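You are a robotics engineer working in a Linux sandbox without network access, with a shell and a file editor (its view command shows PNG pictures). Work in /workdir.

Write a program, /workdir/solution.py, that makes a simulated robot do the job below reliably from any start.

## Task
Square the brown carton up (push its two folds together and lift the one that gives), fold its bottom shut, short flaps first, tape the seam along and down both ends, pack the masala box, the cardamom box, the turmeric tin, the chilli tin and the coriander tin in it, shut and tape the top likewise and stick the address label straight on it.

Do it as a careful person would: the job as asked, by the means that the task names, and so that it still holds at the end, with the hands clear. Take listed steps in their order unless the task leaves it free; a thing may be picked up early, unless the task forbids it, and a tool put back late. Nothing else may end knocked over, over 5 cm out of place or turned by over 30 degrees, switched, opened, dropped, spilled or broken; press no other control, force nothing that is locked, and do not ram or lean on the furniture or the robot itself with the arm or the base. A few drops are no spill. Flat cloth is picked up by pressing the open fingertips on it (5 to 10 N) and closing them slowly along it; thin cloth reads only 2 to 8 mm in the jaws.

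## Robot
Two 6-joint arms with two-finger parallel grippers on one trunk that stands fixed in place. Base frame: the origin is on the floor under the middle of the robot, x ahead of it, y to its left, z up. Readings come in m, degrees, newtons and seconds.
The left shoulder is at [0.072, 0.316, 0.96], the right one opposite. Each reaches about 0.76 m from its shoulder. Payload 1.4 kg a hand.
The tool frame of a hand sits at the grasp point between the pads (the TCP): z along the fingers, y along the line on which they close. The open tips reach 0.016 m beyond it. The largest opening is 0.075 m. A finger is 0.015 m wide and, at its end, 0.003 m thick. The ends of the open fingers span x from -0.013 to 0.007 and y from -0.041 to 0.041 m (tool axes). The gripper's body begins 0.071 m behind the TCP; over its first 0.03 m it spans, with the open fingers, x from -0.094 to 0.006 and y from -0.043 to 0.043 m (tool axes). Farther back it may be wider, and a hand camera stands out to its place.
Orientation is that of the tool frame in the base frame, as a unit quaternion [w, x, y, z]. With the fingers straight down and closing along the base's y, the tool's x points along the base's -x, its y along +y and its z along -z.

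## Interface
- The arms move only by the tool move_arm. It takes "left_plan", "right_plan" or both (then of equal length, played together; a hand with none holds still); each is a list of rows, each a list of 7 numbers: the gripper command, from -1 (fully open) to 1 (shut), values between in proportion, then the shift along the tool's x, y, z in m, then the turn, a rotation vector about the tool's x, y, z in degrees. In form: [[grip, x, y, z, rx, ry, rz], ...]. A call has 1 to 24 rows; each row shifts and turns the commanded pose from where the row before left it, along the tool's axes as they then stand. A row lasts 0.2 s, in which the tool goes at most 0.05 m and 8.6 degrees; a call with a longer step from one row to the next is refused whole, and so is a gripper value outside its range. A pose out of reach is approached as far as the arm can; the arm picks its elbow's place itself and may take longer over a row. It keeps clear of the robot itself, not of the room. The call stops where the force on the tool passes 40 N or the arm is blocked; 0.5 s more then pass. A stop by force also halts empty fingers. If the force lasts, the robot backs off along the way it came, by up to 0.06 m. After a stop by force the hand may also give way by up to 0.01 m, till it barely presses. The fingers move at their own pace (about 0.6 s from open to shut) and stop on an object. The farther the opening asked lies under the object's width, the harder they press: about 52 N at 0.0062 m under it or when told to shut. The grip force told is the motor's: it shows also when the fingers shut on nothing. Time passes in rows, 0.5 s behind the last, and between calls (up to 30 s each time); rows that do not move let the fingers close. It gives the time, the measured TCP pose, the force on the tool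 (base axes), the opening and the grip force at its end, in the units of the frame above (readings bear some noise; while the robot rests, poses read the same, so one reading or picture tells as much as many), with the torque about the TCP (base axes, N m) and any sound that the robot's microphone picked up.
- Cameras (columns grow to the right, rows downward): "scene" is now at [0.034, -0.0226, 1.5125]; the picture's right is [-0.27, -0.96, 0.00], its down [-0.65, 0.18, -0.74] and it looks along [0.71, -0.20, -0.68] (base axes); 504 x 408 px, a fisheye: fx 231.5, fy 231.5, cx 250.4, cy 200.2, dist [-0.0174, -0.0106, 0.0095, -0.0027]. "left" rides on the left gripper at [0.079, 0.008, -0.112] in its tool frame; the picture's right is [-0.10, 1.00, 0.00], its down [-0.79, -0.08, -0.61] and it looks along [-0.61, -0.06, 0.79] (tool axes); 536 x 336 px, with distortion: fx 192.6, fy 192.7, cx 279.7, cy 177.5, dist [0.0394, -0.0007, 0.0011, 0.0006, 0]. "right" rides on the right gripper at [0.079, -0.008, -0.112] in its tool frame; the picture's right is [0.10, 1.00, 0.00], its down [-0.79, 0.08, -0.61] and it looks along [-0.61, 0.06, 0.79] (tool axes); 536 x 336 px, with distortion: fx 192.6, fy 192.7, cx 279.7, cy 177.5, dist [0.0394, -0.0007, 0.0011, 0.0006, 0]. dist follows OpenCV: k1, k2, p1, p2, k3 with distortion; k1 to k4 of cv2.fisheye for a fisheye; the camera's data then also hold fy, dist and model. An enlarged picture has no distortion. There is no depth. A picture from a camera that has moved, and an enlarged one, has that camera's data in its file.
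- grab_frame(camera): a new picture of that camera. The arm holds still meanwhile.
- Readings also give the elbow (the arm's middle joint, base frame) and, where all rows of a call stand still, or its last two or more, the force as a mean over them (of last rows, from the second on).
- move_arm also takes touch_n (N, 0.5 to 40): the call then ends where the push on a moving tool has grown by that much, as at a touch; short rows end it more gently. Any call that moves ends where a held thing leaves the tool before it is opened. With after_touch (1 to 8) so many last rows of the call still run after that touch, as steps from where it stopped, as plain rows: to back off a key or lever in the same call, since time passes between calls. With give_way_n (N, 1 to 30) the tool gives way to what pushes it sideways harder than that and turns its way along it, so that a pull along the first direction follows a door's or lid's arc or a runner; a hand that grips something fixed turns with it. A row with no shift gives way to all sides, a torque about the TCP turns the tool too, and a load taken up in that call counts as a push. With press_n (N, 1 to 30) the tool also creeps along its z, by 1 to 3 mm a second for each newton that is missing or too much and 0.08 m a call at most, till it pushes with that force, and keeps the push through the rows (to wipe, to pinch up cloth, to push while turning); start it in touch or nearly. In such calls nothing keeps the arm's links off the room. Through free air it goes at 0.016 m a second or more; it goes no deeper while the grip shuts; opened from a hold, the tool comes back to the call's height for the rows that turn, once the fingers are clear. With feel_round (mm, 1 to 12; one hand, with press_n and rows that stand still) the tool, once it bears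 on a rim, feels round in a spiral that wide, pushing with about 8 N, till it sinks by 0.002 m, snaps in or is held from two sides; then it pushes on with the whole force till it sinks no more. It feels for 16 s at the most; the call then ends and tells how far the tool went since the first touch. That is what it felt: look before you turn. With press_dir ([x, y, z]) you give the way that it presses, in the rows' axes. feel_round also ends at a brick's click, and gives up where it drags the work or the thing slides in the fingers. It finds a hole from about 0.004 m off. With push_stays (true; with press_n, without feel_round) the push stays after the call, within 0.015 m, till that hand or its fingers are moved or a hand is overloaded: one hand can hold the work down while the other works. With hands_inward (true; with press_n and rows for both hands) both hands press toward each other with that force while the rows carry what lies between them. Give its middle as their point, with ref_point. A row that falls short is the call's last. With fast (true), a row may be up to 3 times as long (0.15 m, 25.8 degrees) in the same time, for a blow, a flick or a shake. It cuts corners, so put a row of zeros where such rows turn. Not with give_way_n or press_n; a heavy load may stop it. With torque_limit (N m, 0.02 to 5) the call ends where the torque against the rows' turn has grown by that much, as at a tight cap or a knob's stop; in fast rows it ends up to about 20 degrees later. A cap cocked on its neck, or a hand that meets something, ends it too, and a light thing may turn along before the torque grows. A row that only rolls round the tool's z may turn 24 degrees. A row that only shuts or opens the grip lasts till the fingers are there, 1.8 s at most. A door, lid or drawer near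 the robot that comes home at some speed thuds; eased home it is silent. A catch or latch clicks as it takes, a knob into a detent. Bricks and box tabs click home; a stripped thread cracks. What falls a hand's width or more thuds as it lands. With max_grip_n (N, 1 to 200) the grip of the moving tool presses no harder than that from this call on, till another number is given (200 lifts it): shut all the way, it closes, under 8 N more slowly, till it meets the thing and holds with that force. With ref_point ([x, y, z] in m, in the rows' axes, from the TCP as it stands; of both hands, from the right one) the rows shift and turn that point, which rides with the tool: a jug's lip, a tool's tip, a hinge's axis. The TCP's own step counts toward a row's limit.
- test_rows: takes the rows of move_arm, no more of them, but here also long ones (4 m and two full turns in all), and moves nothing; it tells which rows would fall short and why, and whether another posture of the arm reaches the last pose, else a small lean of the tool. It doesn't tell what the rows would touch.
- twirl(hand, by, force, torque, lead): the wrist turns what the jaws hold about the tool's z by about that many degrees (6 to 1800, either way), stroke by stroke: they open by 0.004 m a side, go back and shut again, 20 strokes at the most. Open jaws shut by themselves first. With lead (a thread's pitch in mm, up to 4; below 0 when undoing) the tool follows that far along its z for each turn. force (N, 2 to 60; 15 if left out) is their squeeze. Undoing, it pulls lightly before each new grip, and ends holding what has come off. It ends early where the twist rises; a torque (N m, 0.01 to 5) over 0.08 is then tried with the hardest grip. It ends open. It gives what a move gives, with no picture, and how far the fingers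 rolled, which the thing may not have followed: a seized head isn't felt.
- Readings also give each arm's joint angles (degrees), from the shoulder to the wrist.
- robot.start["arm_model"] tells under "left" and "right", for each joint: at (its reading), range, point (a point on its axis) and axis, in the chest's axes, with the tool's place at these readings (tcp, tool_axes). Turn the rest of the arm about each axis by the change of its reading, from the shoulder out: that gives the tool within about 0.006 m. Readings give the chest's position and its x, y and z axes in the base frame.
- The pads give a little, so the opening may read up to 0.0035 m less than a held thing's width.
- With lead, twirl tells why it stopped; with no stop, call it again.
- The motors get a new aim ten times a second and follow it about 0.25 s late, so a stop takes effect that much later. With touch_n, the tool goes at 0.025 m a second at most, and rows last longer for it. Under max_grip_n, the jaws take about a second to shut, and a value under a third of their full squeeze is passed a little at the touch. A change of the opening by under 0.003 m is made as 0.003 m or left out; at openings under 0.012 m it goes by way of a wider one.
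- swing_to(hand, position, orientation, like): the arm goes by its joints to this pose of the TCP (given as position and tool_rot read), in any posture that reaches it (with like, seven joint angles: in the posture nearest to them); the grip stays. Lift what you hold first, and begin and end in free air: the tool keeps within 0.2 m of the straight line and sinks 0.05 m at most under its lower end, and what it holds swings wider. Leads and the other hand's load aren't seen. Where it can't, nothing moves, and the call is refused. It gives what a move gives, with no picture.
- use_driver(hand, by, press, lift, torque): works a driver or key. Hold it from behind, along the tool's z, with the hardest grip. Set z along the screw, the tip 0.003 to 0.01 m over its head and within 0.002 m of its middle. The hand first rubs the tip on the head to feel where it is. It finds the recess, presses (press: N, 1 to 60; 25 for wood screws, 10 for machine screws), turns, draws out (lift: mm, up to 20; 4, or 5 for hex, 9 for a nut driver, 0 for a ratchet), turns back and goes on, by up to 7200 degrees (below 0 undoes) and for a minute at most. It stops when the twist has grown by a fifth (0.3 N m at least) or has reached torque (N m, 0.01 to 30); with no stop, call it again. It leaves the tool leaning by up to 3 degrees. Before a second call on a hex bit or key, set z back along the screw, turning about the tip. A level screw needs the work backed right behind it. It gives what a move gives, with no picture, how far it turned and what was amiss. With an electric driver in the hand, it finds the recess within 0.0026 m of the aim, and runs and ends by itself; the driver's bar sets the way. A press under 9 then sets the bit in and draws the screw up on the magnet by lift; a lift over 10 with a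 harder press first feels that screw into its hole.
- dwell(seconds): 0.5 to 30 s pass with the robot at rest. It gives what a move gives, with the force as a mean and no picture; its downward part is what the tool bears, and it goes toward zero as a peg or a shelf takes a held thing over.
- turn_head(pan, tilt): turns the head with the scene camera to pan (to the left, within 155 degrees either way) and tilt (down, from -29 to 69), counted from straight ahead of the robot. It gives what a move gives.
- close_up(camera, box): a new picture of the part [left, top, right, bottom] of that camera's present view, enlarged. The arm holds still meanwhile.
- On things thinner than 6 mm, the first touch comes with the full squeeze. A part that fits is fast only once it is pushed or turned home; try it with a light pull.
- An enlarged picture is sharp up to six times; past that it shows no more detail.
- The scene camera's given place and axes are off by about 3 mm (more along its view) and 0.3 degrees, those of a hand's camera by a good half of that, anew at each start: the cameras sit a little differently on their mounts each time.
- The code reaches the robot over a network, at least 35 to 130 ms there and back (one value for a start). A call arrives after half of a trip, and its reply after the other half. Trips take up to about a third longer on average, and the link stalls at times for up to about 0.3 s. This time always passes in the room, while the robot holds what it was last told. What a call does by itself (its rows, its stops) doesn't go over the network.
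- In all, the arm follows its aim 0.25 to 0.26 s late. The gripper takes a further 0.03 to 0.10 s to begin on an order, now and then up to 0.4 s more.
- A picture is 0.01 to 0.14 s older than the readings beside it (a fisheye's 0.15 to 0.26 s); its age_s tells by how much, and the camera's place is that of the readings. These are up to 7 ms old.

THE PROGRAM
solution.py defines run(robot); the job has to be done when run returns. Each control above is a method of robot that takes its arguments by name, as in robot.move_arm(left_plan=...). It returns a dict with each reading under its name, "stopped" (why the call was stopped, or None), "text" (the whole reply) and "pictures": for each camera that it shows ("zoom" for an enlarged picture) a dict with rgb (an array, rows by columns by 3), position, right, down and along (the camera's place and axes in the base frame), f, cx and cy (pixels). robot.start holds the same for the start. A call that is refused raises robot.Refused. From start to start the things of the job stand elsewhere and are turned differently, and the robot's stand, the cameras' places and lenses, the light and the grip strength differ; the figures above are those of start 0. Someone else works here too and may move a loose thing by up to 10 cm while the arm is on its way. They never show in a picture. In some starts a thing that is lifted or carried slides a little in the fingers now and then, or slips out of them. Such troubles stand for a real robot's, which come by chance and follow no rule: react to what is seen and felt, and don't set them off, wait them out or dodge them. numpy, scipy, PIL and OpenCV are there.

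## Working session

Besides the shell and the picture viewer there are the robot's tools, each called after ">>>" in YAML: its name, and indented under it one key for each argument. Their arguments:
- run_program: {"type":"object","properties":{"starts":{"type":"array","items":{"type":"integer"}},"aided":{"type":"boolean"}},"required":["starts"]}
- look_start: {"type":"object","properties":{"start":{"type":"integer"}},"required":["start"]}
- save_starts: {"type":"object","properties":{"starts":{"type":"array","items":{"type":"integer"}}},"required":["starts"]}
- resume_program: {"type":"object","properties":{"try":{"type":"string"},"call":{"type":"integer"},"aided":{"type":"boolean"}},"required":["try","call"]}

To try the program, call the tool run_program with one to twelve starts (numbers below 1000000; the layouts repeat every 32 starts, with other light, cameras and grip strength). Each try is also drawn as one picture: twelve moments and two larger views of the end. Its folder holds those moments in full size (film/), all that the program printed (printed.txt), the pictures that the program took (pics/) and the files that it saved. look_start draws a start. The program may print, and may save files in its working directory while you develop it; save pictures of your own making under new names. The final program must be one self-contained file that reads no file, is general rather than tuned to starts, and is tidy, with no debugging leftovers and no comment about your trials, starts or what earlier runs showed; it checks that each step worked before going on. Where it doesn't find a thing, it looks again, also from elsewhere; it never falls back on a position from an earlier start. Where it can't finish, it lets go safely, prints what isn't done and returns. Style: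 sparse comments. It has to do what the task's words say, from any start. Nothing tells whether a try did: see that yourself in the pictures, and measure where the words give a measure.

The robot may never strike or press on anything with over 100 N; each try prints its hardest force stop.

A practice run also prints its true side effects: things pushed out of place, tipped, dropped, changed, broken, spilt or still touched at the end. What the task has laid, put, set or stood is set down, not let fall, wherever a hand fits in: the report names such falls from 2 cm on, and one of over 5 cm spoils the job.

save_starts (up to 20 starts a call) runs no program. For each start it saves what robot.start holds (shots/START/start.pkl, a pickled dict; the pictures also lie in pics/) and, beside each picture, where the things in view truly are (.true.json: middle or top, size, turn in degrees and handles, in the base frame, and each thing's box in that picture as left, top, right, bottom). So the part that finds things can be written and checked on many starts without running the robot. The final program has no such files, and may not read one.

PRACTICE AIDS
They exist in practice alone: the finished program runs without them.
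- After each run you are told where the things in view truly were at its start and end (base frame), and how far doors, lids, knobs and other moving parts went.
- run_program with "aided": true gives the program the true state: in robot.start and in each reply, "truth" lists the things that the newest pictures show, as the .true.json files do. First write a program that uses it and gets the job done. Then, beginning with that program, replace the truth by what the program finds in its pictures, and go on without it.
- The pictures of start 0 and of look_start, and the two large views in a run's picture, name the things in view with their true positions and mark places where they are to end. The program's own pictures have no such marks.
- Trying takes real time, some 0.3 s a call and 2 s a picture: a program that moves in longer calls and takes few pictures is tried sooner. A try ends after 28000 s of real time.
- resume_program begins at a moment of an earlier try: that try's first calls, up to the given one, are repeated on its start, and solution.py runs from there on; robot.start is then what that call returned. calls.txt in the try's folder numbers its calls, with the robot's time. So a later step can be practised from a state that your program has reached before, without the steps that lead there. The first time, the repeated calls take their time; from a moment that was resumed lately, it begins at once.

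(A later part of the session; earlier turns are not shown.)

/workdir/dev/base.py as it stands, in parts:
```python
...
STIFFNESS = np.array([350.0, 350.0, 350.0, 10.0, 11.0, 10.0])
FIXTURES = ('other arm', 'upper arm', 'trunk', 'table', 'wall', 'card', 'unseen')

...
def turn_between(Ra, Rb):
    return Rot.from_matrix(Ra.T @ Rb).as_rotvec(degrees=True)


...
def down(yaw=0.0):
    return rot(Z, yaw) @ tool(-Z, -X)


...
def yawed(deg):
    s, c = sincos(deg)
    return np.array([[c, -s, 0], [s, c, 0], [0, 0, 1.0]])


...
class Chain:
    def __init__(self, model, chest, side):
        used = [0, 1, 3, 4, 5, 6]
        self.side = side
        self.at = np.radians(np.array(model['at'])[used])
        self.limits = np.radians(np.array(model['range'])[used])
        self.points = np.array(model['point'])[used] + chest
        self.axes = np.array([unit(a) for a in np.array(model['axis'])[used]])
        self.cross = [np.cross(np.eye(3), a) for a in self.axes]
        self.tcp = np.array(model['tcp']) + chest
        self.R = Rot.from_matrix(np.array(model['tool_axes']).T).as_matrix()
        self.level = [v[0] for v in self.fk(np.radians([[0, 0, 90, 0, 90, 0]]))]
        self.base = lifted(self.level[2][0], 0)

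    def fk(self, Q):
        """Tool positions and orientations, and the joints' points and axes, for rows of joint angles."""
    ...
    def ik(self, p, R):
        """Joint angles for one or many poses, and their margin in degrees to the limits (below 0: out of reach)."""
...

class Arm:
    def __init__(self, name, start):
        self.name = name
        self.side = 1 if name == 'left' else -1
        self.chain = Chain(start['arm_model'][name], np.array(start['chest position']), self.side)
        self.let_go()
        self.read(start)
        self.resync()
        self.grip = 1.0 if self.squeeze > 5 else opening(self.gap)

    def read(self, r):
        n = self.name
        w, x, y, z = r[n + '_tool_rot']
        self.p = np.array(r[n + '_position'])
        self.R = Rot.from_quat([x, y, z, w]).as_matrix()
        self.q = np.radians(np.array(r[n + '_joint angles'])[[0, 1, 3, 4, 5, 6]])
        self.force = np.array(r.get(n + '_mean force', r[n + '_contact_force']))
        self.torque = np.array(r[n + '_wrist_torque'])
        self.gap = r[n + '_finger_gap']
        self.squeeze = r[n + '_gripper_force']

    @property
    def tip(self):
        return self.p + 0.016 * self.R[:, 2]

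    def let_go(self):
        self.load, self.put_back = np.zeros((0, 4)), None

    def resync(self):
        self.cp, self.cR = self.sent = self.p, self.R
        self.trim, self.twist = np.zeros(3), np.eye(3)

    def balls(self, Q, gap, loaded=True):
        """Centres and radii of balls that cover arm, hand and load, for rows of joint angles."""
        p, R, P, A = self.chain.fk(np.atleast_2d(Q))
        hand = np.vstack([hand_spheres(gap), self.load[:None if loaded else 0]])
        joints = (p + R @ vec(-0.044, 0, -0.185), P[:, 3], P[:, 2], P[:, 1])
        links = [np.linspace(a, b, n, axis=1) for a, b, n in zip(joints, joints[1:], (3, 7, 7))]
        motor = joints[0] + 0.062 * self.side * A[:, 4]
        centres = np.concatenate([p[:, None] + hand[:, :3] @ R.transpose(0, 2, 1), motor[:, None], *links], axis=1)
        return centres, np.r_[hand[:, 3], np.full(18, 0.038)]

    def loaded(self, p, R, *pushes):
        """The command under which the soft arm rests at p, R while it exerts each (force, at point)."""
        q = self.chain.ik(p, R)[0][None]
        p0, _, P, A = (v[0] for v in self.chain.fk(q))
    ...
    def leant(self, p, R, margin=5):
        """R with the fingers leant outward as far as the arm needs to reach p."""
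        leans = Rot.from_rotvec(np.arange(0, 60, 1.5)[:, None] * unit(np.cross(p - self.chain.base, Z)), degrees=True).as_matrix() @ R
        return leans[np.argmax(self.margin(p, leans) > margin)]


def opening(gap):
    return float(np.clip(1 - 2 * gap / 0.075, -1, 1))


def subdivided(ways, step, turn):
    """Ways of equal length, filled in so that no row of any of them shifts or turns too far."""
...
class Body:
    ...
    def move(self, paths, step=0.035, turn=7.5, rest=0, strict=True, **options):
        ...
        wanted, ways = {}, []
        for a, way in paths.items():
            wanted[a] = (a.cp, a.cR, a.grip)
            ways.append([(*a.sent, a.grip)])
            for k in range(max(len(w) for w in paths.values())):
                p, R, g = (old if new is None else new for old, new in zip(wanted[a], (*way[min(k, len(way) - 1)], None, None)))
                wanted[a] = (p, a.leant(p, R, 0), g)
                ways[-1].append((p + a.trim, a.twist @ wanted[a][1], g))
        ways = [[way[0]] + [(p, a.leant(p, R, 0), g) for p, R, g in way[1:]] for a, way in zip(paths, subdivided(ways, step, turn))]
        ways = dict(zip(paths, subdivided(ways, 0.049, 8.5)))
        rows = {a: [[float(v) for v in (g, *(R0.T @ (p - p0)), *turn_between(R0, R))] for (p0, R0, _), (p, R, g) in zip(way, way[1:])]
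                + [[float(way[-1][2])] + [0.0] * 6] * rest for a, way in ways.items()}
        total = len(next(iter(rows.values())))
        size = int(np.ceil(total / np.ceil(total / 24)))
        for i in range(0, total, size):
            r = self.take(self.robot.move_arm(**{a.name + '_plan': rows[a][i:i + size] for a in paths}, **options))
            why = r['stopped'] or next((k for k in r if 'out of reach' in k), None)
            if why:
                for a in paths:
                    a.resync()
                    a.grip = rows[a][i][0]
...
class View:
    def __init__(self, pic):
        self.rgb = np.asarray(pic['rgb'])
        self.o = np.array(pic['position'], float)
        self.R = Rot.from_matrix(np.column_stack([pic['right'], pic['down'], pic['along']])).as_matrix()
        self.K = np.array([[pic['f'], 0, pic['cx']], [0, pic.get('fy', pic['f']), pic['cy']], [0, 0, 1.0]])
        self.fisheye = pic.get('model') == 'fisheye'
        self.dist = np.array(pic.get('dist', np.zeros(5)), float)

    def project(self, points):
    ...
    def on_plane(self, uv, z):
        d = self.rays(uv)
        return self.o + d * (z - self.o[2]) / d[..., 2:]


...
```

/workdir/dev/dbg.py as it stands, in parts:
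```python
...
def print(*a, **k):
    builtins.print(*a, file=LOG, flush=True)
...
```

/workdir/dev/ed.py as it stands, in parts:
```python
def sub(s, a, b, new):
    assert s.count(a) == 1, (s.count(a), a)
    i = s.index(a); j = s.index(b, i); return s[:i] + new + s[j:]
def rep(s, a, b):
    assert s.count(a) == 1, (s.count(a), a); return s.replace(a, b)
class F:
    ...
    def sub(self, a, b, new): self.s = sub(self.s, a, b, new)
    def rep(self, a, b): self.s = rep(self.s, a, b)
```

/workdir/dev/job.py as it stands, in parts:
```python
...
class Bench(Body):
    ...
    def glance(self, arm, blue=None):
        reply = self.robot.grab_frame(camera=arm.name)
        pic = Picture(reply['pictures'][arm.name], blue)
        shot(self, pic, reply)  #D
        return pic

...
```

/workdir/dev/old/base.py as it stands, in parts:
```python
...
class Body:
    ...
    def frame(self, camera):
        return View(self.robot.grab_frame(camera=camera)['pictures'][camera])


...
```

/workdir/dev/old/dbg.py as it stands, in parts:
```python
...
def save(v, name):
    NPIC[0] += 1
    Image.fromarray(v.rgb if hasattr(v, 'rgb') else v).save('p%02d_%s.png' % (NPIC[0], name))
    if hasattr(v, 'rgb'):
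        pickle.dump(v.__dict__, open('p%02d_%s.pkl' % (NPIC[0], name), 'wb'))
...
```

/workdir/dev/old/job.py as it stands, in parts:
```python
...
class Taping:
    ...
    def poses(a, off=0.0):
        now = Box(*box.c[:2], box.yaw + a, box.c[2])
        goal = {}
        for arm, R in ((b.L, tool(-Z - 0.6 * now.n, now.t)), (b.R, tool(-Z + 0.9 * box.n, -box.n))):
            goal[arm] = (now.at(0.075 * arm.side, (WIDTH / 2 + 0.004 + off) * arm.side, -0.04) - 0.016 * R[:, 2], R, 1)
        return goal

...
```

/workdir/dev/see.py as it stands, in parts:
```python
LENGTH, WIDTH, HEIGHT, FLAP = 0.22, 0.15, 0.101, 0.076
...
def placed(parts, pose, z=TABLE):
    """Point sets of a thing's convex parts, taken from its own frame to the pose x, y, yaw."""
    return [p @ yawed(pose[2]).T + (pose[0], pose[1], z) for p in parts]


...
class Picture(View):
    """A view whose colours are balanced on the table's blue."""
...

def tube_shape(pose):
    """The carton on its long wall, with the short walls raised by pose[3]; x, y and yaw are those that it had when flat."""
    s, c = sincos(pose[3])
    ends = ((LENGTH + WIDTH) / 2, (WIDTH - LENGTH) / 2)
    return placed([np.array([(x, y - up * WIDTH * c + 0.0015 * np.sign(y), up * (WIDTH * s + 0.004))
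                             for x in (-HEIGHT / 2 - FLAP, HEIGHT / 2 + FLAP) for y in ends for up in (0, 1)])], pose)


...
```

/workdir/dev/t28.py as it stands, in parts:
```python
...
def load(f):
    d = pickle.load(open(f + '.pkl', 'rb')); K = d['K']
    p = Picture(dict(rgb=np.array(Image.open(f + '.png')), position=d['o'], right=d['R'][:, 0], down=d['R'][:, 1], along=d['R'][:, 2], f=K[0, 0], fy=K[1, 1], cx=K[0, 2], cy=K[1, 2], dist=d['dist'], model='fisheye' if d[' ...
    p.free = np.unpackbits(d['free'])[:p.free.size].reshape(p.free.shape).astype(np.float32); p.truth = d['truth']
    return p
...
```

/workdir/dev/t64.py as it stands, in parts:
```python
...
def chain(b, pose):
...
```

>>> run_program:
  starts: [113,111,114,110,106,105]
  aided: true

```text
start 113: the program ran to its end; ended at 79 s after 43 calls; force stops 0; side effects: none; picture: runs/131_start113/film.png
truly, at the start (base frame, m): brown carton middle [0.465, 0.025, 0.742], turned -90.0 degrees; masala box middle [0.57, 0.201, 0.758], turned -77.0 degrees; brown carton inside top [0.42, 0.025, 0.818], turned -90.0 degrees; cardamom box middle [0.698, 0.267, 0.758], turned -117.0 degrees; turmeric tin middle [0.371, 0.303, 0.76], turned 104.0 degrees; chilli tin middle [0.678, 0.163, 0.76], turned -179.0 degrees; coriander tin middle [0.449, 0.427, 0.76], turned 6.0 degrees; address label middle [0.455, -0.48, 0.815], turned -90.0 degrees; brown carton back bottom flap middle [0.376, -0.125, 0.751], turned to 0.0 degrees (shut 90.0, open 0.0); brown carton front bottom flap middle [0.376, 0.025, 0.742], turned to 0.0 degrees (shut 90.0, open 0.0); brown carton left bottom flap middle [0.38, 0.06, 0.748], turned to 0.0 degrees (shut 90.0, open 0.0); brown carton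 back wall middle [0.465, -0.125, 0.751], turned to 178.0 degrees (shut 90.0, open 0.0); brown carton left wall middle [0.465, 0.06, 0.748], turned to 2.0 degrees (shut 90.0, open 0.0); brown carton back top flap middle [0.554, -0.125, 0.751], turned to 0.0 degrees (shut 90.0, open 0.0); brown carton front top flap middle [0.554, 0.025, 0.742], turned to 0.0 degrees (shut 90.0, open 0.0); brown carton left top flap middle [0.55, 0.06, 0.748], turned to 0.0 degrees (shut 90.0, open 0.0)
truly, at the end (base frame, m): brown carton middle [0.465, 0.025, 0.742], turned -90.0 degrees; masala box middle [0.57, 0.201, 0.758], turned -77.0 degrees; brown carton inside top [0.42, 0.025, 0.818], turned -90.0 degrees; cardamom box middle [0.698, 0.267, 0.758], turned -117.0 degrees; turmeric tin middle [0.371, 0.303, 0.76], turned 104.0 degrees; chilli tin middle [0.678, 0.163, 0.76], turned -179.0 degrees; coriander tin middle [0.449, 0.427, 0.76], turned 6.0 degrees
truly, parts that move: brown carton back bottom flap turns from 90 (shut) to 0 (open) degrees: 0 at the start, 0 to 0 on the way, 0 at the end; brown carton front bottom flap turns from 90 (shut) to 0 (open) degrees: 0 at the start, 0 to 0 on the way, 0 at the end; brown carton left bottom flap turns from 90 (shut) to 0 (open) degrees: 0 at the start, 0 to 0 on the way, 0 at the end; brown carton back wall turns from 90 (shut) to 0 (open) degrees: 178 at the start, 178 to 178 on the way, 178 at the end; brown carton left wall turns from 90 (shut) to 0 (open) degrees: 2 at the start, 2 to 2 on the way, 2 at the end; brown carton back top flap turns from 90 (shut) to 0 (open) degrees: 0 at the start, 0 to 0 on the way, 0 at the end; brown carton front top flap turns from 90 (shut) to 0 (open) degrees: 0 at the start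, 0 to 0 on the way, 0 at the end; brown carton left top flap turns from 90 (shut) to 0 (open) degrees: 0 at the start, 0 to 0 on the way, 0 at the end

start 111: the program ran to its end; ended at 81 s after 43 calls; force stops 0; side effects: none; picture: runs/131_start111/film.png
truly, at the start (base frame, m): brown carton middle [0.431, 0.067, 0.742], turned -58.0 degrees; masala box middle [0.636, 0.187, 0.758], turned -135.0 degrees; brown carton inside top [0.394, 0.043, 0.818], turned -58.0 degrees; cardamom box middle [0.438, 0.385, 0.758], turned -70.0 degrees; turmeric tin middle [0.299, 0.347, 0.76], turned -52.0 degrees; chilli tin middle [0.423, 0.284, 0.76], turned -41.0 degrees; coriander tin middle [0.345, 0.448, 0.76], turned 140.0 degrees; address label middle [0.458, -0.487, 0.815], turned -112.0 degrees; brown carton left bottom flap middle [0.341, 0.051, 0.748], turned to 0.0 degrees (shut 90.0, open 0.0); brown carton front bottom flap middle [0.356, 0.02, 0.742], turned to 0.0 degrees (shut 90.0, open 0.0); brown carton back bottom flap middle [0.436, -0.107, 0.751], turned to 0.0 degrees (shut 90.0, open 0.0); brown carton left wall middle [0.413, 0.096, 0.748], turned to 2.0 degrees (shut 90.0, open 0.0); brown carton back wall middle [0.511, -0.06, 0.751], turned to 178.0 degrees (shut 90.0, open 0.0); brown carton left top flap middle [0.485, 0.142, 0.748], turned to 0.0 degrees (shut 90.0, open 0.0); brown carton front top flap middle [0.507, 0.114, 0.742], turned to 0.0 degrees (shut 90.0, open 0.0); brown carton back top flap middle [0.586, -0.013, 0.751], turned to 0.0 degrees (shut 90.0, open 0.0)
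truly, at the end (base frame, m): brown carton middle [0.431, 0.067, 0.742], turned -58.0 degrees; masala box middle [0.636, 0.187, 0.758], turned -135.0 degrees; brown carton inside top [0.394, 0.043, 0.818], turned -58.0 degrees; cardamom box middle [0.438, 0.385, 0.758], turned -70.0 degrees; turmeric tin middle [0.299, 0.347, 0.76], turned -52.0 degrees; chilli tin middle [0.423, 0.284, 0.76], turned -41.0 degrees; coriander tin middle [0.345, 0.448, 0.76], turned 140.0 degrees
truly, parts that move: brown carton left bottom flap turns from 90 (shut) to 0 (open) degrees: 0 at the start, 0 to 0 on the way, 0 at the end; brown carton front bottom flap turns from 90 (shut) to 0 (open) degrees: 0 at the start, 0 to 0 on the way, 0 at the end; brown carton back bottom flap turns from 90 (shut) to 0 (open) degrees: 0 at the start, 0 to 0 on the way, 0 at the end; brown carton left wall turns from 90 (shut) to 0 (open) degrees: 2 at the start, 2 to 2 on the way, 2 at the end; brown carton back wall turns from 90 (shut) to 0 (open) degrees: 178 at the start, 178 to 178 on the way, 178 at the end; brown carton left top flap turns from 90 (shut) to 0 (open) degrees: 0 at the start, 0 to 0 on the way, 0 at the end; brown carton front top flap turns from 90 (shut) to 0 (open) degrees: 0 at the start, 0 to 0 on the way, 0 at the end; brown carton back top flap turns from 90 (shut) to 0 (open) degrees: 0 at the start, 0 to 0 on the way, 0 at the end

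start 114: the program ran to its end; ended at 82 s after 43 calls; force stops 0; side effects: none; picture: runs/131_start114/film.png
truly, at the start (base frame, m): brown carton middle [0.432, 0.093, 0.742], turned -83.0 degrees; masala box middle [0.344, 0.291, 0.758], turned -139.0 degrees; brown carton inside top [0.388, 0.088, 0.818], turned -83.0 degrees; cardamom box middle [0.543, 0.33, 0.758], turned -26.0 degrees; turmeric tin middle [0.456, 0.517, 0.76], turned 68.0 degrees; chilli tin middle [0.601, 0.501, 0.76], turned -167.0 degrees; coriander tin middle [0.63, 0.204, 0.76], turned -175.0 degrees; address label middle [0.521, -0.416, 0.815], turned -78.0 degrees; brown carton back bottom flap middle [0.363, -0.067, 0.751], turned to 0.0 degrees (shut 90.0, open 0.0); brown carton front bottom flap middle [0.344, 0.082, 0.742], turned to 0.0 degrees (shut 90.0, open 0.0); brown carton left bottom flap middle [0.344, 0.117, 0.748], turned to 0.0 degrees (shut 90.0, open 0.0); brown carton back wall middle [0.451, -0.056, 0.751], turned to 178.0 degrees (shut 90.0, open 0.0); brown carton left wall middle [0.428, 0.128, 0.748], turned to 2.0 degrees (shut 90.0, open 0.0); brown carton back top flap middle [0.539, -0.045, 0.751], turned to 0.0 degrees (shut 90.0, open 0.0); brown carton front top flap middle [0.521, 0.104, 0.742], turned to 0.0 degrees (shut 90.0, open 0.0); brown carton left top flap middle [0.512, 0.138, 0.748], turned to 0.0 degrees (shut 90.0, open 0.0)
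truly, at the end (base frame, m): brown carton middle [0.432, 0.093, 0.742], turned -83.0 degrees; masala box middle [0.344, 0.291, 0.758], turned -139.0 degrees; brown carton inside top [0.388, 0.088, 0.818], turned -83.0 degrees; cardamom box middle [0.543, 0.33, 0.758], turned -26.0 degrees; turmeric tin middle [0.456, 0.517, 0.76], turned 68.0 degrees; coriander tin middle [0.63, 0.204, 0.76], turned -175.0 degrees
truly, parts that move: brown carton back bottom flap turns from 90 (shut) to 0 (open) degrees: 0 at the start, 0 to 0 on the way, 0 at the end; brown carton front bottom flap turns from 90 (shut) to 0 (open) degrees: 0 at the start, 0 to 0 on the way, 0 at the end; brown carton left bottom flap turns from 90 (shut) to 0 (open) degrees: 0 at the start, 0 to 0 on the way, 0 at the end; brown carton back wall turns from 90 (shut) to 0 (open) degrees: 178 at the start, 178 to 178 on the way, 178 at the end; brown carton left wall turns from 90 (shut) to 0 (open) degrees: 2 at the start, 2 to 2 on the way, 2 at the end; brown carton back top flap turns from 90 (shut) to 0 (open) degrees: 0 at the start, 0 to 0 on the way, 0 at the end; brown carton front top flap turns from 90 (shut) to 0 (open) degrees: 0 at the start, 0 to 0 on the way, 0 at the end; brown carton left top flap turns from 90 (shut) to 0 (open) degrees: 0 at the start, 0 to 0 on the way, 0 at the end

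start 110: the program ran to its end; ended at 81 s after 44 calls; force stops 0; side effects: none; picture: runs/131_start110/film.png
truly, at the start (base frame, m): brown carton middle [0.515, 0.075, 0.742], turned -90.0 degrees; masala box middle [0.608, 0.466, 0.758], turned -94.0 degrees; brown carton inside top [0.47, 0.075, 0.818], turned -90.0 degrees; cardamom box middle [0.425, 0.246, 0.758], turned -176.0 degrees; turmeric tin middle [0.513, 0.424, 0.76], turned 39.0 degrees; chilli tin middle [0.425, 0.464, 0.76], turned 73.0 degrees; coriander tin middle [0.395, 0.382, 0.76], turned 3.0 degrees; address label middle [0.505, -0.43, 0.815], turned -90.0 degrees; brown carton back bottom flap middle [0.426, -0.075, 0.751], turned to 0.0 degrees (shut 90.0, open 0.0); brown carton front bottom flap middle [0.426, 0.075, 0.742], turned to 0.0 degrees (shut 90.0, open 0.0); brown carton left bottom flap middle [0.43, 0.11, 0.748], turned to 0.0 degrees (shut 90.0, open 0.0); brown carton back wall middle [0.515, -0.075, 0.751], turned to 178.0 degrees (shut 90.0, open 0.0); brown carton left wall middle [0.515, 0.11, 0.748], turned to 2.0 degrees (shut 90.0, open 0.0); brown carton back top flap middle [0.604, -0.075, 0.751], turned to 0.0 degrees (shut 90.0, open 0.0); brown carton front top flap middle [0.604, 0.075, 0.742], turned to 0.0 degrees (shut 90.0, open 0.0); brown carton left top flap middle [0.6, 0.11, 0.748], turned to 0.0 degrees (shut 90.0, open 0.0)
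truly, at the end (base frame, m): brown carton middle [0.515, 0.075, 0.742], turned -90.0 degrees; masala box middle [0.608, 0.466, 0.758], turned -94.0 degrees; brown carton inside top [0.47, 0.075, 0.818], turned -90.0 degrees; cardamom box middle [0.425, 0.246, 0.758], turned -176.0 degrees; turmeric tin middle [0.513, 0.424, 0.76], turned 39.0 degrees; chilli tin middle [0.425, 0.464, 0.76], turned 73.0 degrees; coriander tin middle [0.395, 0.382, 0.76], turned 3.0 degrees
truly, parts that move: brown carton back bottom flap turns from 90 (shut) to 0 (open) degrees: 0 at the start, 0 to 0 on the way, 0 at the end; brown carton front bottom flap turns from 90 (shut) to 0 (open) degrees: 0 at the start, 0 to 0 on the way, 0 at the end; brown carton left bottom flap turns from 90 (shut) to 0 (open) degrees: 0 at the start, 0 to 0 on the way, 0 at the end; brown carton back wall turns from 90 (shut) to 0 (open) degrees: 178 at the start, 178 to 178 on the way, 178 at the end; brown carton left wall turns from 90 (shut) to 0 (open) degrees: 2 at the start, 2 to 2 on the way, 2 at the end; brown carton back top flap turns from 90 (shut) to 0 (open) degrees: 0 at the start, 0 to 0 on the way, 0 at the end; brown carton front top flap turns from 90 (shut) to 0 (open) degrees: 0 at the start, 0 to 0 on the way, 0 at the end; brown carton left top flap turns from 90 (shut) to 0 (open) degrees: 0 at the start, 0 to 0 on the way, 0 at the end

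start 106: the program ran to its end; ended at 79 s after 41 calls; force stops 0; side effects: none; picture: runs/131_start106/film.png
truly, at the start (base frame, m): brown carton middle [0.299, 0.005, 0.742], turned -86.0 degrees; masala box middle [0.45, 0.351, 0.758], turned 169.0 degrees; brown carton inside top [0.254, 0.002, 0.818], turned -86.0 degrees; cardamom box middle [0.447, 0.221, 0.758], turned -93.0 degrees; turmeric tin middle [0.349, 0.209, 0.76], turned 146.0 degrees; chilli tin middle [0.287, 0.407, 0.76], turned -92.0 degrees; coriander tin middle [0.589, 0.303, 0.76], turned 146.0 degrees; address label middle [0.345, -0.5, 0.815], turned -75.0 degrees; brown carton left wall middle [0.297, 0.04, 0.748], turned to 2.0 degrees (shut 90.0, open 0.0); brown carton front bottom flap middle [0.21, -0.001, 0.742], turned to 0.0 degrees (shut 90.0, open 0.0); brown carton left bottom flap middle [0.212, 0.034, 0.748], turned to 0.0 degrees (shut 90.0, open 0.0); brown carton back wall middle [0.309, -0.144, 0.751], turned to 178.0 degrees (shut 90.0, open 0.0); brown carton back bottom flap middle [0.221, -0.15, 0.751], turned to 0.0 degrees (shut 90.0, open 0.0); brown carton left top flap middle [0.381, 0.046, 0.748], turned to 0.0 degrees (shut 90.0, open 0.0); brown carton front top flap middle [0.388, 0.011, 0.742], turned to 0.0 degrees (shut 90.0, open 0.0); brown carton back top flap middle [0.398, -0.138, 0.751], turned to 0.0 degrees (shut 90.0, open 0.0)
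truly, at the end (base frame, m): brown carton middle [0.299, 0.005, 0.742], turned -86.0 degrees; masala box middle [0.45, 0.351, 0.758], turned 169.0 degrees; brown carton inside top [0.254, 0.002, 0.818], turned -86.0 degrees; cardamom box middle [0.447, 0.221, 0.758], turned -93.0 degrees; turmeric tin middle [0.349, 0.209, 0.76], turned 146.0 degrees; chilli tin middle [0.287, 0.407, 0.76], turned -92.0 degrees; coriander tin middle [0.589, 0.303, 0.76], turned 146.0 degrees; address label middle [0.345, -0.5, 0.815], turned -75.0 degrees; label feeder middle [0.37, -0.494, 0.777], turned -75.0 degrees; brown carton back bottom flap middle [0.221, -0.15, 0.751], turned to 0.0 degrees (shut 90.0, open 0.0)
truly, parts that move: brown carton left wall turns from 90 (shut) to 0 (open) degrees: 2 at the start, 2 to 2 on the way, 2 at the end; brown carton front bottom flap turns from 90 (shut) to 0 (open) degrees: 0 at the start, 0 to 0 on the way, 0 at the end; brown carton left bottom flap turns from 90 (shut) to 0 (open) degrees: 0 at the start, 0 to 0 on the way, 0 at the end; brown carton back wall turns from 90 (shut) to 0 (open) degrees: 178 at the start, 178 to 178 on the way, 178 at the end; brown carton back bottom flap turns from 90 (shut) to 0 (open) degrees: 0 at the start, 0 to 0 on the way, 0 at the end; brown carton left top flap turns from 90 (shut) to 0 (open) degrees: 0 at the start, 0 to 0 on the way, 0 at the end; brown carton front top flap turns from 90 (shut) to 0 (open) degrees: 0 at the start, 0 to 0 on the way, 0 at the end; brown carton back top flap turns from 90 (shut) to 0 (open) degrees: 0 at the start, 0 to 0 on the way, 0 at the end

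start 105: the program ran to its end; ended at 79 s after 43 calls; force stops 0; side effects: none; picture: runs/131_start105/film.png
truly, at the start (base frame, m): brown carton middle [0.349, 0.067, 0.742], turned -60.0 degrees; masala box middle [0.557, 0.134, 0.758], turned -92.0 degrees; brown carton inside top [0.31, 0.045, 0.818], turned -60.0 degrees; cardamom box middle [0.511, 0.26, 0.758], turned 78.0 degrees; turmeric tin middle [0.226, 0.338, 0.76], turned 32.0 degrees; chilli tin middle [0.391, 0.3, 0.76], turned 45.0 degrees; coriander tin middle [0.252, 0.466, 0.76], turned -110.0 degrees; address label middle [0.325, -0.476, 0.815], turned -81.0 degrees; label feeder middle [0.351, -0.472, 0.777], turned -81.0 degrees; red tape gun middle [0.388, -0.281, 0.769], turned 2.0 degrees; brown carton left top flap middle [0.405, 0.14, 0.748], turned to 0.0 degrees (shut 90.0, open 0.0); brown carton left wall middle [0.332, 0.098, 0.748], turned to 2.0 degrees (shut 90.0, open 0.0); brown carton front top flap middle [0.426, 0.111, 0.742], turned to 0.0 degrees (shut 90.0, open 0.0); brown carton left bottom flap middle [0.258, 0.056, 0.748], turned to 0.0 degrees (shut 90.0, open 0.0); brown carton front bottom flap middle [0.272, 0.023, 0.742], turned to 0.0 degrees (shut 90.0, open 0.0); brown carton right bottom flap middle [0.366, -0.136, 0.744], turned to -0.0 degrees (shut 90.0, open 0.0)
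truly, at the end (base frame, m): brown carton middle [0.349, 0.067, 0.742], turned -60.0 degrees; masala box middle [0.557, 0.134, 0.758], turned -92.0 degrees; brown carton inside top [0.31, 0.045, 0.818], turned -60.0 degrees; cardamom box middle [0.511, 0.26, 0.758], turned 78.0 degrees; turmeric tin middle [0.226, 0.338, 0.76], turned 32.0 degrees; chilli tin middle [0.391, 0.3, 0.76], turned 45.0 degrees; coriander tin middle [0.252, 0.466, 0.76], turned -110.0 degrees; address label middle [0.325, -0.476, 0.815], turned -81.0 degrees; label feeder middle [0.351, -0.472, 0.777], turned -81.0 degrees
truly, parts that move: brown carton left top flap turns from 90 (shut) to 0 (open) degrees: 0 at the start, 0 to 0 on the way, 0 at the end; brown carton left wall turns from 90 (shut) to 0 (open) degrees: 2 at the start, 2 to 2 on the way, 2 at the end; brown carton front top flap turns from 90 (shut) to 0 (open) degrees: 0 at the start, 0 to 0 on the way, 0 at the end; brown carton left bottom flap turns from 90 (shut) to 0 (open) degrees: 0 at the start, 0 to 0 on the way, 0 at the end; brown carton front bottom flap turns from 90 (shut) to 0 (open) degrees: 0 at the start, 0 to 0 on the way, 0 at the end; brown carton right bottom flap turns from 90 (shut) to 0 (open) degrees: -0 at the start, -0 to -0 on the way, -0 at the end; brown carton back bottom flap turns from 90 (shut) to 0 (open) degrees: 0 at the start, 0 to 0 on the way, 0 at the end; brown carton back wall turns from 90 (shut) to 0 (open) degrees: 178 at the start, 178 to 178 on the way, 178 at the end
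```

```bash
cd /workdir/dev; python3 - <<'EOF'
from ed import *
with F('base.py') as f:
    f.rep("""    def __init__(self, model, chest, side):
        used = [0, 1, 3, 4, 5, 6]
        self.side = side
        self.at = np.radians(np.array(model['at'])[used])
        self.limits = np.radians(np.array(model['range'])[used])
""", """    def __init__(self, model, chest, side, zeros):
        used = [0, 1, 3, 4, 5, 6]
        self.side = side
        self.at = np.radians(np.array(model['at'])[used])
        self.limits = np.radians(np.array(model['range'])[used]) + zeros[:, None]
""")
    f.sub("class Arm:\n", "        self.force = np.array(", '''class Arm:
    """Holds true poses. They differ from those read and ordered, as each joint's zero is off."""

    def __init__(self, name, start):
        self.name, self.side = name, 1 if name == 'left' else -1
        self.model, self.chest = start['arm_model'][name], np.array(start['chest position'])
        self.zeros = np.zeros(6)
        self.chain = Chain(self.model, self.chest, self.side, self.zeros)
        self.exact_at = self.chain.ik(self.chain.base + (0.31, 0, 0.82), down())[0]
        self.let_go()
        self.read(start)
        self.resync()
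        self.grip = 1.0 if self.squeeze > 5 else opening(self.gap)

    def skewed(self, Q, p, R, zeros):
        """What becomes of the poses at these joint angles if zeros are added, one posture being kept in place."""
        Q = np.vstack([self.exact_at, Q])
        (p0, R0, _, _), (p1, R1, _, _) = self.chain.fk(Q), self.chain.fk(Q + zeros)
        return p + (p1 - p0)[1:] - (p1 - p0)[0], (R1 @ R0.transpose(0, 2, 1))[1:] @ R

    def rezero(self, zeros):
        before, after = self.chain.fk(self.exact_at + np.outer((0, 1), zeros))[0]
        self.cp, self.cR = self.sent = [v[0] for v in self.skewed(self.q, *self.sent, zeros)]
        self.zeros, self.exact_at = zeros, self.exact_at + zeros
        self.chain = Chain(self.model, self.chest + before - after, self.side, zeros)

    def ordered(self, way):
        p, R, grips = (np.array(v) for v in zip(*way))
        return list(zip(*self.skewed(self.chain.ik(p, R)[0], p, R, -self.zeros), grips))

    def read(self, r):
        n = self.name
        w, x, y, z = r[n + '_tool_rot']
        q = np.radians(np.array(r[n + '_joint angles'])[[0, 1, 3, 4, 5, 6]])
        self.as_read = np.array(r[n + '_position']), Rot.from_quat([x, y, z, w]).as_matrix()
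        self.p, self.R = (v[0] for v in self.skewed(q, *self.as_read, self.zeros))
        self.q = q + self.zeros
''')
EOF
sed -n 108,160p base.py; cat ed.py
```

```text
        margin = np.minimum(q - self.limits[:, 0], self.limits[:, 1] - q).min(-1)
        return q, np.degrees(np.minimum(margin, 0.5 * bend - 0.12))


class Arm:
    """Holds true poses. They differ from those read and ordered, as each joint's zero is off."""

    def __init__(self, name, start):
        self.name, self.side = name, 1 if name == 'left' else -1
        self.model, self.chest = start['arm_model'][name], np.array(start['chest position'])
        self.zeros = np.zeros(6)
        self.chain = Chain(self.model, self.chest, self.side, self.zeros)
        self.exact_at = self.chain.ik(self.chain.base + (0.31, 0, 0.82), down())[0]
        self.let_go()
        self.read(start)
        self.resync()
        self.grip = 1.0 if self.squeeze > 5 else opening(self.gap)

    def skewed(self, Q, p, R, zeros):
        """What becomes of the poses at these joint angles if zeros are added, one posture being kept in place."""
        Q = np.vstack([self.exact_at, Q])
        (p0, R0, _, _), (p1, R1, _, _) = self.chain.fk(Q), self.chain.fk(Q + zeros)
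        return p + (p1 - p0)[1:] - (p1 - p0)[0], (R1 @ R0.transpose(0, 2, 1))[1:] @ R

    def rezero(self, zeros):
        before, after = self.chain.fk(self.exact_at + np.outer((0, 1), zeros))[0]
        self.cp, self.cR = self.sent = [v[0] for v in self.skewed(self.q, *self.sent, zeros)]
        self.zeros, self.exact_at = zeros, self.exact_at + zeros
        self.chain = Chain(self.model, self.chest + before - after, self.side, zeros)

    def ordered(self, way):
        p, R, grips = (np.array(v) for v in zip(*way))
        return list(zip(*self.skewed(self.chain.ik(p, R)[0], p, R, -self.zeros), grips))

    def read(self, r):
        n = self.name
        w, x, y, z = r[n + '_tool_rot']
        q = np.radians(np.array(r[n + '_joint angles'])[[0, 1, 3, 4, 5, 6]])
        self.as_read = np.array(r[n + '_position']), Rot.from_quat([x, y, z, w]).as_matrix()
        self.p, self.R = (v[0] for v in self.skewed(q, *self.as_read, self.zeros))
        self.q = q + self.zeros
        self.force = np.array(r.get(n + '_mean force', r[n + '_contact_force']))
        self.torque = np.array(r[n + '_wrist_torque'])
        self.gap = r[n + '_finger_gap']
        self.squeeze = r[n + '_gripper_force']

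    @property
    def tip(self):
        return self.p + 0.016 * self.R[:, 2]

    def let_go(self):
        self.load, self.put_back = np.zeros((0, 4)), None

def sub(s, a, b, new):
    assert s.count(a) == 1, (s.count(a), a)
    i = s.index(a); j = s.index(b, i); return s[:i] + new + s[j:]
def rep(s, a, b):
    assert s.count(a) == 1, (s.count(a), a); return s.replace(a, b)
class F:
    def __init__(self, name): self.name = name
    def __enter__(self): self.s = open(self.name).read(); return self
    def __exit__(self, t, *a):
        if t is None: open(self.name, 'w').write(self.s)
    def sub(self, a, b, new): self.s = sub(self.s, a, b, new)
    def rep(self, a, b): self.s = rep(self.s, a, b)
```

```bash
cd /workdir/dev; python3 - <<'EOF'
from ed import *
with F('base.py') as f:
    f.sub("class Arm:\n", "        self.force = np.array(", '''class Arm:
    """Holds true poses. They differ from those read and ordered, as the zero of each joint is off."""

    def __init__(self, name, start):
        self.name, self.side = name, 1 if name == 'left' else -1
        self.model, self.chest = start['arm_model'][name], np.array(start['chest position'])
        self.zeros = np.zeros(6)
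        self.chain = self.nominal = Chain(self.model, self.chest, self.side, self.zeros)
        self.let_go()
        self.read(start)
        self.resync()
        self.grip = 1.0 if self.squeeze > 5 else opening(self.gap)

    def rezero(self, zeros):
        """With the fingers down in front of the shoulder, the place that is read is right."""
        q = self.nominal.ik(self.nominal.base + (0.31, 0, 0.82), down())[0]
        before, after = self.nominal.fk(np.array([q, q + zeros]))[0]
        self.zeros, self.chain = zeros, Chain(self.model, self.chest + before - after, self.side, zeros)

    def converted(self, Q, p, R, way):
        """Poses that ride with the hand at these joint angles, from read to true (way 1) or back (way -1)."""
        source, target = (self.nominal, self.chain)[::way]
        (p0, R0, _, _), (p1, R1, _, _) = source.fk(Q), target.fk(Q + way * self.zeros)
        turn = R1 @ R0.transpose(0, 2, 1)
        return p1 + np.einsum('nij,nj->ni', turn, p - p0), turn @ R

    def truly(self, p, R):
        return [v[0] for v in self.converted(self.q[None] - self.zeros, p, R, 1)]

    def ordered(self, way):
        p, R, grips = (np.array(v) for v in zip(*way))
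        return list(zip(*self.converted(self.chain.ik(p, R)[0], p, R, -1), grips))

    def read(self, r):
        n = self.name
        w, x, y, z = r[n + '_tool_rot']
        self.q = np.radians(np.array(r[n + '_joint angles'])[[0, 1, 3, 4, 5, 6]]) + self.zeros
        self.p, self.R = self.truly(r[n + '_position'], Rot.from_quat([x, y, z, w]).as_matrix())
''')
    f.rep("""        ways = [[way[0]] + [(p, a.leant(p, R, 0), g) for p, R, g in way[1:]] for a, way in zip(paths, subdivided(ways, step, turn))]
        ways = dict(zip(paths, subdivided(ways, 0.049, 8.5)))
        rows = {a: [[float(v) for v in (g, *(R0.T @ (p - p0)), *turn_between(R0, R))] for (p0, R0, _), (p, R, g) in zip(way, way[1:])]
                + [[float(way[-1][2])] + [0.0] * 6] * rest for a, way in ways.items()}
""", """        ways = {a: [way[0]] + [(p, a.leant(p, R, 0), g) for p, R, g in way[1:]] for a, way in zip(paths, subdivided(ways, step, turn))}
        rows = {a: [[float(v) for v in (g, *(R0.T @ (p - p0)), *turn_between(R0, R))] for (p0, R0, _), (p, R, g) in zip(way, way[1:])]
                + [[float(way[-1][2])] + [0.0] * 6] * rest for a, way in zip(paths, subdivided([a.ordered(ways[a]) for a in paths], 0.0495, 8.55))}
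""")
with F('job.py') as f:
    f.rep("""        pic = Picture(reply['pictures'][arm.name], blue)
""", """        frame = reply['pictures'][arm.name]
        place, axes = arm.truly(frame['position'], np.column_stack([frame[k] for k in AXES]))
        pic = Picture({**frame, 'position': place, **dict(zip(AXES, axes.T))}, blue)
""")
with F('base.py') as f:
    f.rep("FIXTURES = (", "AXES = ('right', 'down', 'along')\nFIXTURES = (")
    f.rep("np.column_stack([pic['right'], pic['down'], pic['along']])", "np.column_stack([pic[k] for k in AXES])")
with F('see.py') as f:
    f.rep('''def tube_shape(pose):''', '''RIM_MARKS = np.array([[(s * (HEIGHT / 2 + FLAP), y, z), s * X] for s in (1, -1) for k, z in ((1, 0.002), (-1, 0.011)) for y in k * np.linspace(0.045, 0.175, 12)]
                     + [[(x, s * (LENGTH + WIDTH) / 2, z), s * Y] for s, z in ((1, 0.004), (-1, 0.009)) for x in np.linspace(-0.11, 0.11, 20)])


def find_outline(pic, at, out, span):
    """Where, along out from each of these points, the cardboard ends and the table begins, and whether that shows."""
    k = np.arange(-span - 0.012, span + 0.012, 0.001)
    uv = pic.project(at[:, None] + k[:, None] * out[:, None]).astype(np.float32)
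    card, table, warm = (cv2.remap(v, uv, None, cv2.INTER_LINEAR) for v in (np.maximum(pic.card(), 0), pic.table, pic.rgb @ np.float32([1, 0, -1])))
    step = cv2.blur(card, (9, 1))[:, 5:-19] * cv2.blur(table, (9, 1))[:, 19:-5]
    fall = np.clip(warm[:, 9:-15] - warm[:, 15:-9], 0.01, None) ** 3 * (step + 1e-6) * (np.abs(k[12:-12] - k[12 + step.argmax(1), None]) < 0.008)
    return pic.project(at + out * (fall @ k[12:-12] / fall.sum(1))[:, None]), step.max(1) > 0.45


def find_zeros(arm, views, flat):
    """Fits the arm's joint zeros to its camera's pictures of the flat carton. Tells what share of the outline agrees."""
    Q, pics = np.array([q for q, _ in views]), [pic for _, pic in views]
    places, axes = np.array([pic.o for pic in pics]), np.array([pic.R for pic in pics])
    spread = np.r_[np.radians([0.5, 0.3, 0.3, 3, 3, 3]), 0.01, 0.01, 1.0, 0.002, 0.002, 0.002]

    def pose(x):
        arm.rezero(x[:6])
        for pic, o, R in zip(pics, *arm.converted(Q, places + axes @ x[9:], axes, 1)):
            pic.o, pic.R = o, R
        return placed([RIM_MARKS[:, 0]], flat + x[6:9])[0], RIM_MARKS[:, 1] @ yawed(flat[2] + x[8]).T

    def misses(x):
        at, out = pose(x)
        return np.concatenate([((pic.on_plane(uv, at[:, 2:]) - at) * out).sum(1)[shows] for pic, (uv, shows) in zip(pics, seen)])

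    x = np.zeros(12)
    for span in (0.06, 0.02, 0.008):
        seen = [find_outline(pic, *pose(x), span) for pic in pics]
        x = least_squares(lambda x: np.r_[misses(x) / 0.002, x / spread], x, x_scale=spread, loss='soft_l1').x
    print('zeros', arm.name, np.degrees(x[:6]).round(2), (x[6:] * (1000, 1000, 1, 1000, 1000, 1000)).round(1), len(misses(x)), round(1000 * np.median(np.abs(misses(x))), 2))  #D
    return (np.abs(misses(x)) < 0.0025).sum() / len(RIM_MARKS) / len(pics)


def tube_shape(pose):''')
EOF
cat > t75.py <<'EOF'
import pickle, sys, time
exec(open('base.py').read() + open('see.py').read())
from PIL import Image
np.set_printoptions(precision=2, suppress=True, linewidth=200)
TRUE = {113: [0.56,-0.27,0.57,2.16,1.46,-2.66], 111: [0.8,-0.1,0.45,-1.15,2.67,1.97], 114: [-0.12,-0.13,0.13,-0.35,-0.95,-0.52], 110: [0.5,-0.15,0.06,4.88,0.5,2.37], 106: [0.17,-0.28,0.26,0.38,1.,-2.28], 105: None}
for s in TRUE:
    model, chest, flat, edge, blue, t, out = pickle.load(open(f'/workdir/runs/131_start{s}/cal.pkl', 'rb'))
    print('---', s, '    ', np.array(TRUE[s]))
    for name in ('left', 'right'):
        a = Arm.__new__(Arm); a.name, a.side, a.model, a.chest, a.zeros = name, 1 if name == 'left' else -1, model[name], np.array(chest), np.zeros(6)
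        a.chain = a.nominal = Chain(a.model, a.chest, a.side, a.zeros)
        for sel in eval(sys.argv[1]):
            mine = [o for o in out if o[0] == name]
            views = [(mine[k][1], Picture(mine[k][4])) for k in sel if k < len(mine)]
            t0 = time.time(); sh = find_zeros(a, views, flat); 
            if len(sel) == 8 and s in (110, 106) and name == 'left':
                ims = []
                for q, pic in views:
                    im = pic.rgb.copy(); at, o = placed([RIM_MARKS[:, 0]], flat)[0], RIM_MARKS[:, 1] @ yawed(flat[2]).T
                    uv, ok = find_outline(pic, at, o, 0.008)
                    for u in uv[ok]: cv2.circle(im, tuple(int(round(v)) for v in u), 1, (255, 0, 0), -1)
                    ims.append(im)
                ims += [ims[0] * 0] * (9 - len(ims))
                Image.fromarray(np.vstack([np.hstack(ims[i:i + 3]) for i in (0, 3, 6)])).save(f'/tmp/cal{s}.png')
print(time.time() - t0, sh)
EOF
python3 t75.py '[range(8), (0,1,2), (4,)]'
```

```text
--- 113      [ 0.56 -0.27  0.57  2.16  1.46 -2.66]
zeros left [ 0.02 -0.74  0.12  2.92  1.32 -1.89] [ 4.2 -2.9 -0.1 -1.1 -3.4  4.7] 576 1.16
zeros left [-0.01 -0.28  0.08  2.69  1.38 -2.05] [ 5.1 -3.2 -0.3 -1.2 -3.   5. ] 223 1.05
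zeros left [-0.01  0.03  0.02  3.49  1.83 -1.82] [ 2.3  6.6 -0.3 -0.2  0.   0.1] 57 0.89
zeros right [ 0.18 -0.26  0.7  -4.42 -0.13 -1.08] [ 1.7  3.8 -0.9  0.4  1.1  3.2] 512 1.07
zeros right [ 0.18  0.21 -0.02 -3.98  0.01 -1.23] [ 2.2  3.5 -0.8  0.8  1.3  5.3] 198 1.02
zeros right [ 0.02  0.12 -0.04 -3.5  -0.12 -1.45] [-2.4  1.  -0.2 -0.2  2.2 -0.3] 67 0.67
--- 111      [ 0.8  -0.1   0.45 -1.15  2.67  1.97]
zeros left [ 0.01 -0.1   0.08 -0.72  2.68  1.86] [ 4.7 -1.5 -0.2 -0.6 -0.9  3.3] 518 0.79
zeros left [-0.03 -0.23  0.02 -0.48  2.67  1.54] [ 4.2 -0.1 -0.3 -0.1  0.   2.7] 201 0.33
zeros left [-0.06 -0.08  0.01 -0.84  1.88  2.41] [-1.4 -2.1 -0.1  0.1 -0.7  0.1] 64 0.71
zeros right [0.16 0.62 0.12 4.02 1.72 0.86] [ 2.3  3.6 -0.7  0.1  1.   0.7] 471 1.19
zeros right [ 0.19  0.15 -0.01  4.5   1.6   1.14] [ 1.   3.9 -1.1 -0.1  1.   1.4] 163 1.0
zeros right [-0.01  0.04  0.02  4.29  1.63  0.17] [ 0.6  3.2  0.  -0.1  0.2 -0.2] 62 1.29
--- 114      [-0.12 -0.13  0.13 -0.35 -0.95 -0.52]
zeros left [-0.12 -1.44  0.39 -0.08 -0.99 -0.49] [ 2.3 -6.  -0.6  1.  -4.4  8.3] 522 1.22
zeros left [-0.14 -0.55  0.01 -0.41 -1.   -0.62] [ 3.3 -7.7 -0.8  0.9 -5.4 10.4] 205 1.1
zeros left [-0.03 -0.21  0.03 -0.26 -0.09  0.43] [-1.5  2.6 -0.1 -0.2 -7.   0.7] 72 1.05
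zeros right [ 0.06  0.06  0.1   6.52 -0.11 -3.46] [-1.6  1.4 -0.4  1.   1.2  3.3] 528 1.13
zeros right [ 0.08  0.24  0.04  6.48  0.04 -3.46] [-0.8  1.5 -0.4  1.6  2.1  4. ] 204 0.99
zeros right [ 0.07  0.    0.04  6.04 -1.66 -3.13] [-6.5  3.8 -0.8 -0.2 -0.2  0.1] 44 0.41
--- 110      [ 0.5  -0.15  0.06  4.88  0.5   2.37]
zeros left [ 0.07 -0.89  0.05  5.48  0.23  2.82] [2.7 0.1 0.2 0.4 0.3 2.7] 496 1.35
zeros left [ 0.08 -0.2   0.05  5.01  0.32  2.9 ] [ 3.6 -0.   0.1 -0.3  0.6  3.4] 188 1.11
zeros left [-0.06  0.02  0.03  5.49 -0.19  2.75] [-2.1  1.3 -0.1  0.  -0.1  0.1] 43 1.07
zeros right [ 0.18 -0.32 -0.27  2.23 -0.69  2.47] [ 1.   3.6 -1.  -1.8  1.6  3.9] 480 1.17
zeros right [ 0.09  0.19  0.06  1.79 -0.59  1.87] [ 1.1  3.3 -0.4 -0.5  2.1  2.8] 171 0.97
zeros right [-0.01 -0.    0.02  1.79 -0.63  1.86] [-3.1  5.3 -0.2 -0.2 -0.1  0. ] 45 0.85
--- 106      [ 0.17 -0.28  0.26  0.38  1.   -2.28]
zeros left [-0.23 -0.78  0.11  1.23  0.54 -3.16] [-3.9 -5.2 -0.9  3.2 -4.4  5.8] 333 1.02
zeros left [-0.26 -0.11  0.06  1.19  0.5  -3.15] [-4.2 -3.9 -1.   3.5 -3.2  3.3] 149 1.16
zeros left [ 0.09  0.01  0.03  1.55  2.65 -1.66] [ 6.5  3.9  0.  -0.4 -0.5  4. ] 49 1.31
zeros right [ 0.08 -0.16  1.23 -0.46 -0.83  1.81] [-1.   4.2 -0.3 -3.5 -3.   0.9] 381 1.34
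zeros right [-0.02  0.02  0.05  0.42 -1.1   1.3 ] [-4.3  7.2 -0.  -3.5 -4.4  3.2] 144 1.02
zeros right [ 0.01 -0.03  0.01  1.01  0.79  1.8 ] [ 6.7  2.8  0.2  0.1 -0.6  0.2] 55 0.82
--- 105      None
zeros left [ 0.08 -0.05  1.24  0.45 -0.02  0.91] [ 2.7 -2.7  0.2  0.1 -1.4  1.1] 538 1.32
zeros left [-0.11  0.2   0.01  1.55 -0.37 -0.04] [ 0.9 -5.1 -0.5  1.9 -2.4  4.1] 204 0.88
zeros left [-0.01 -0.05  0.03  2.06  0.36  0.8 ] [ 1.9 -0.3 -0.1 -0.1 -0.8  0.3] 67 0.33
zeros right [-0.06 -0.    1.53 -2.63 -0.53 -1.46] [1.6 4.8 0.3 1.  1.5 4.6] 518 1.15
zeros right [ 0.01 -0.04 -0.02 -1.09 -0.54 -1.1 ] [-1.2  6.2 -0.1  1.3  1.   7.2] 195 1.07
zeros right [ 0.01 -0.01 -0.   -0.96 -0.13 -0.89] [-2.  -0.3 -0.1 -0.  -0.1  0.1] 76 0.77
0.19042348861694336 0.8522727272727273
```

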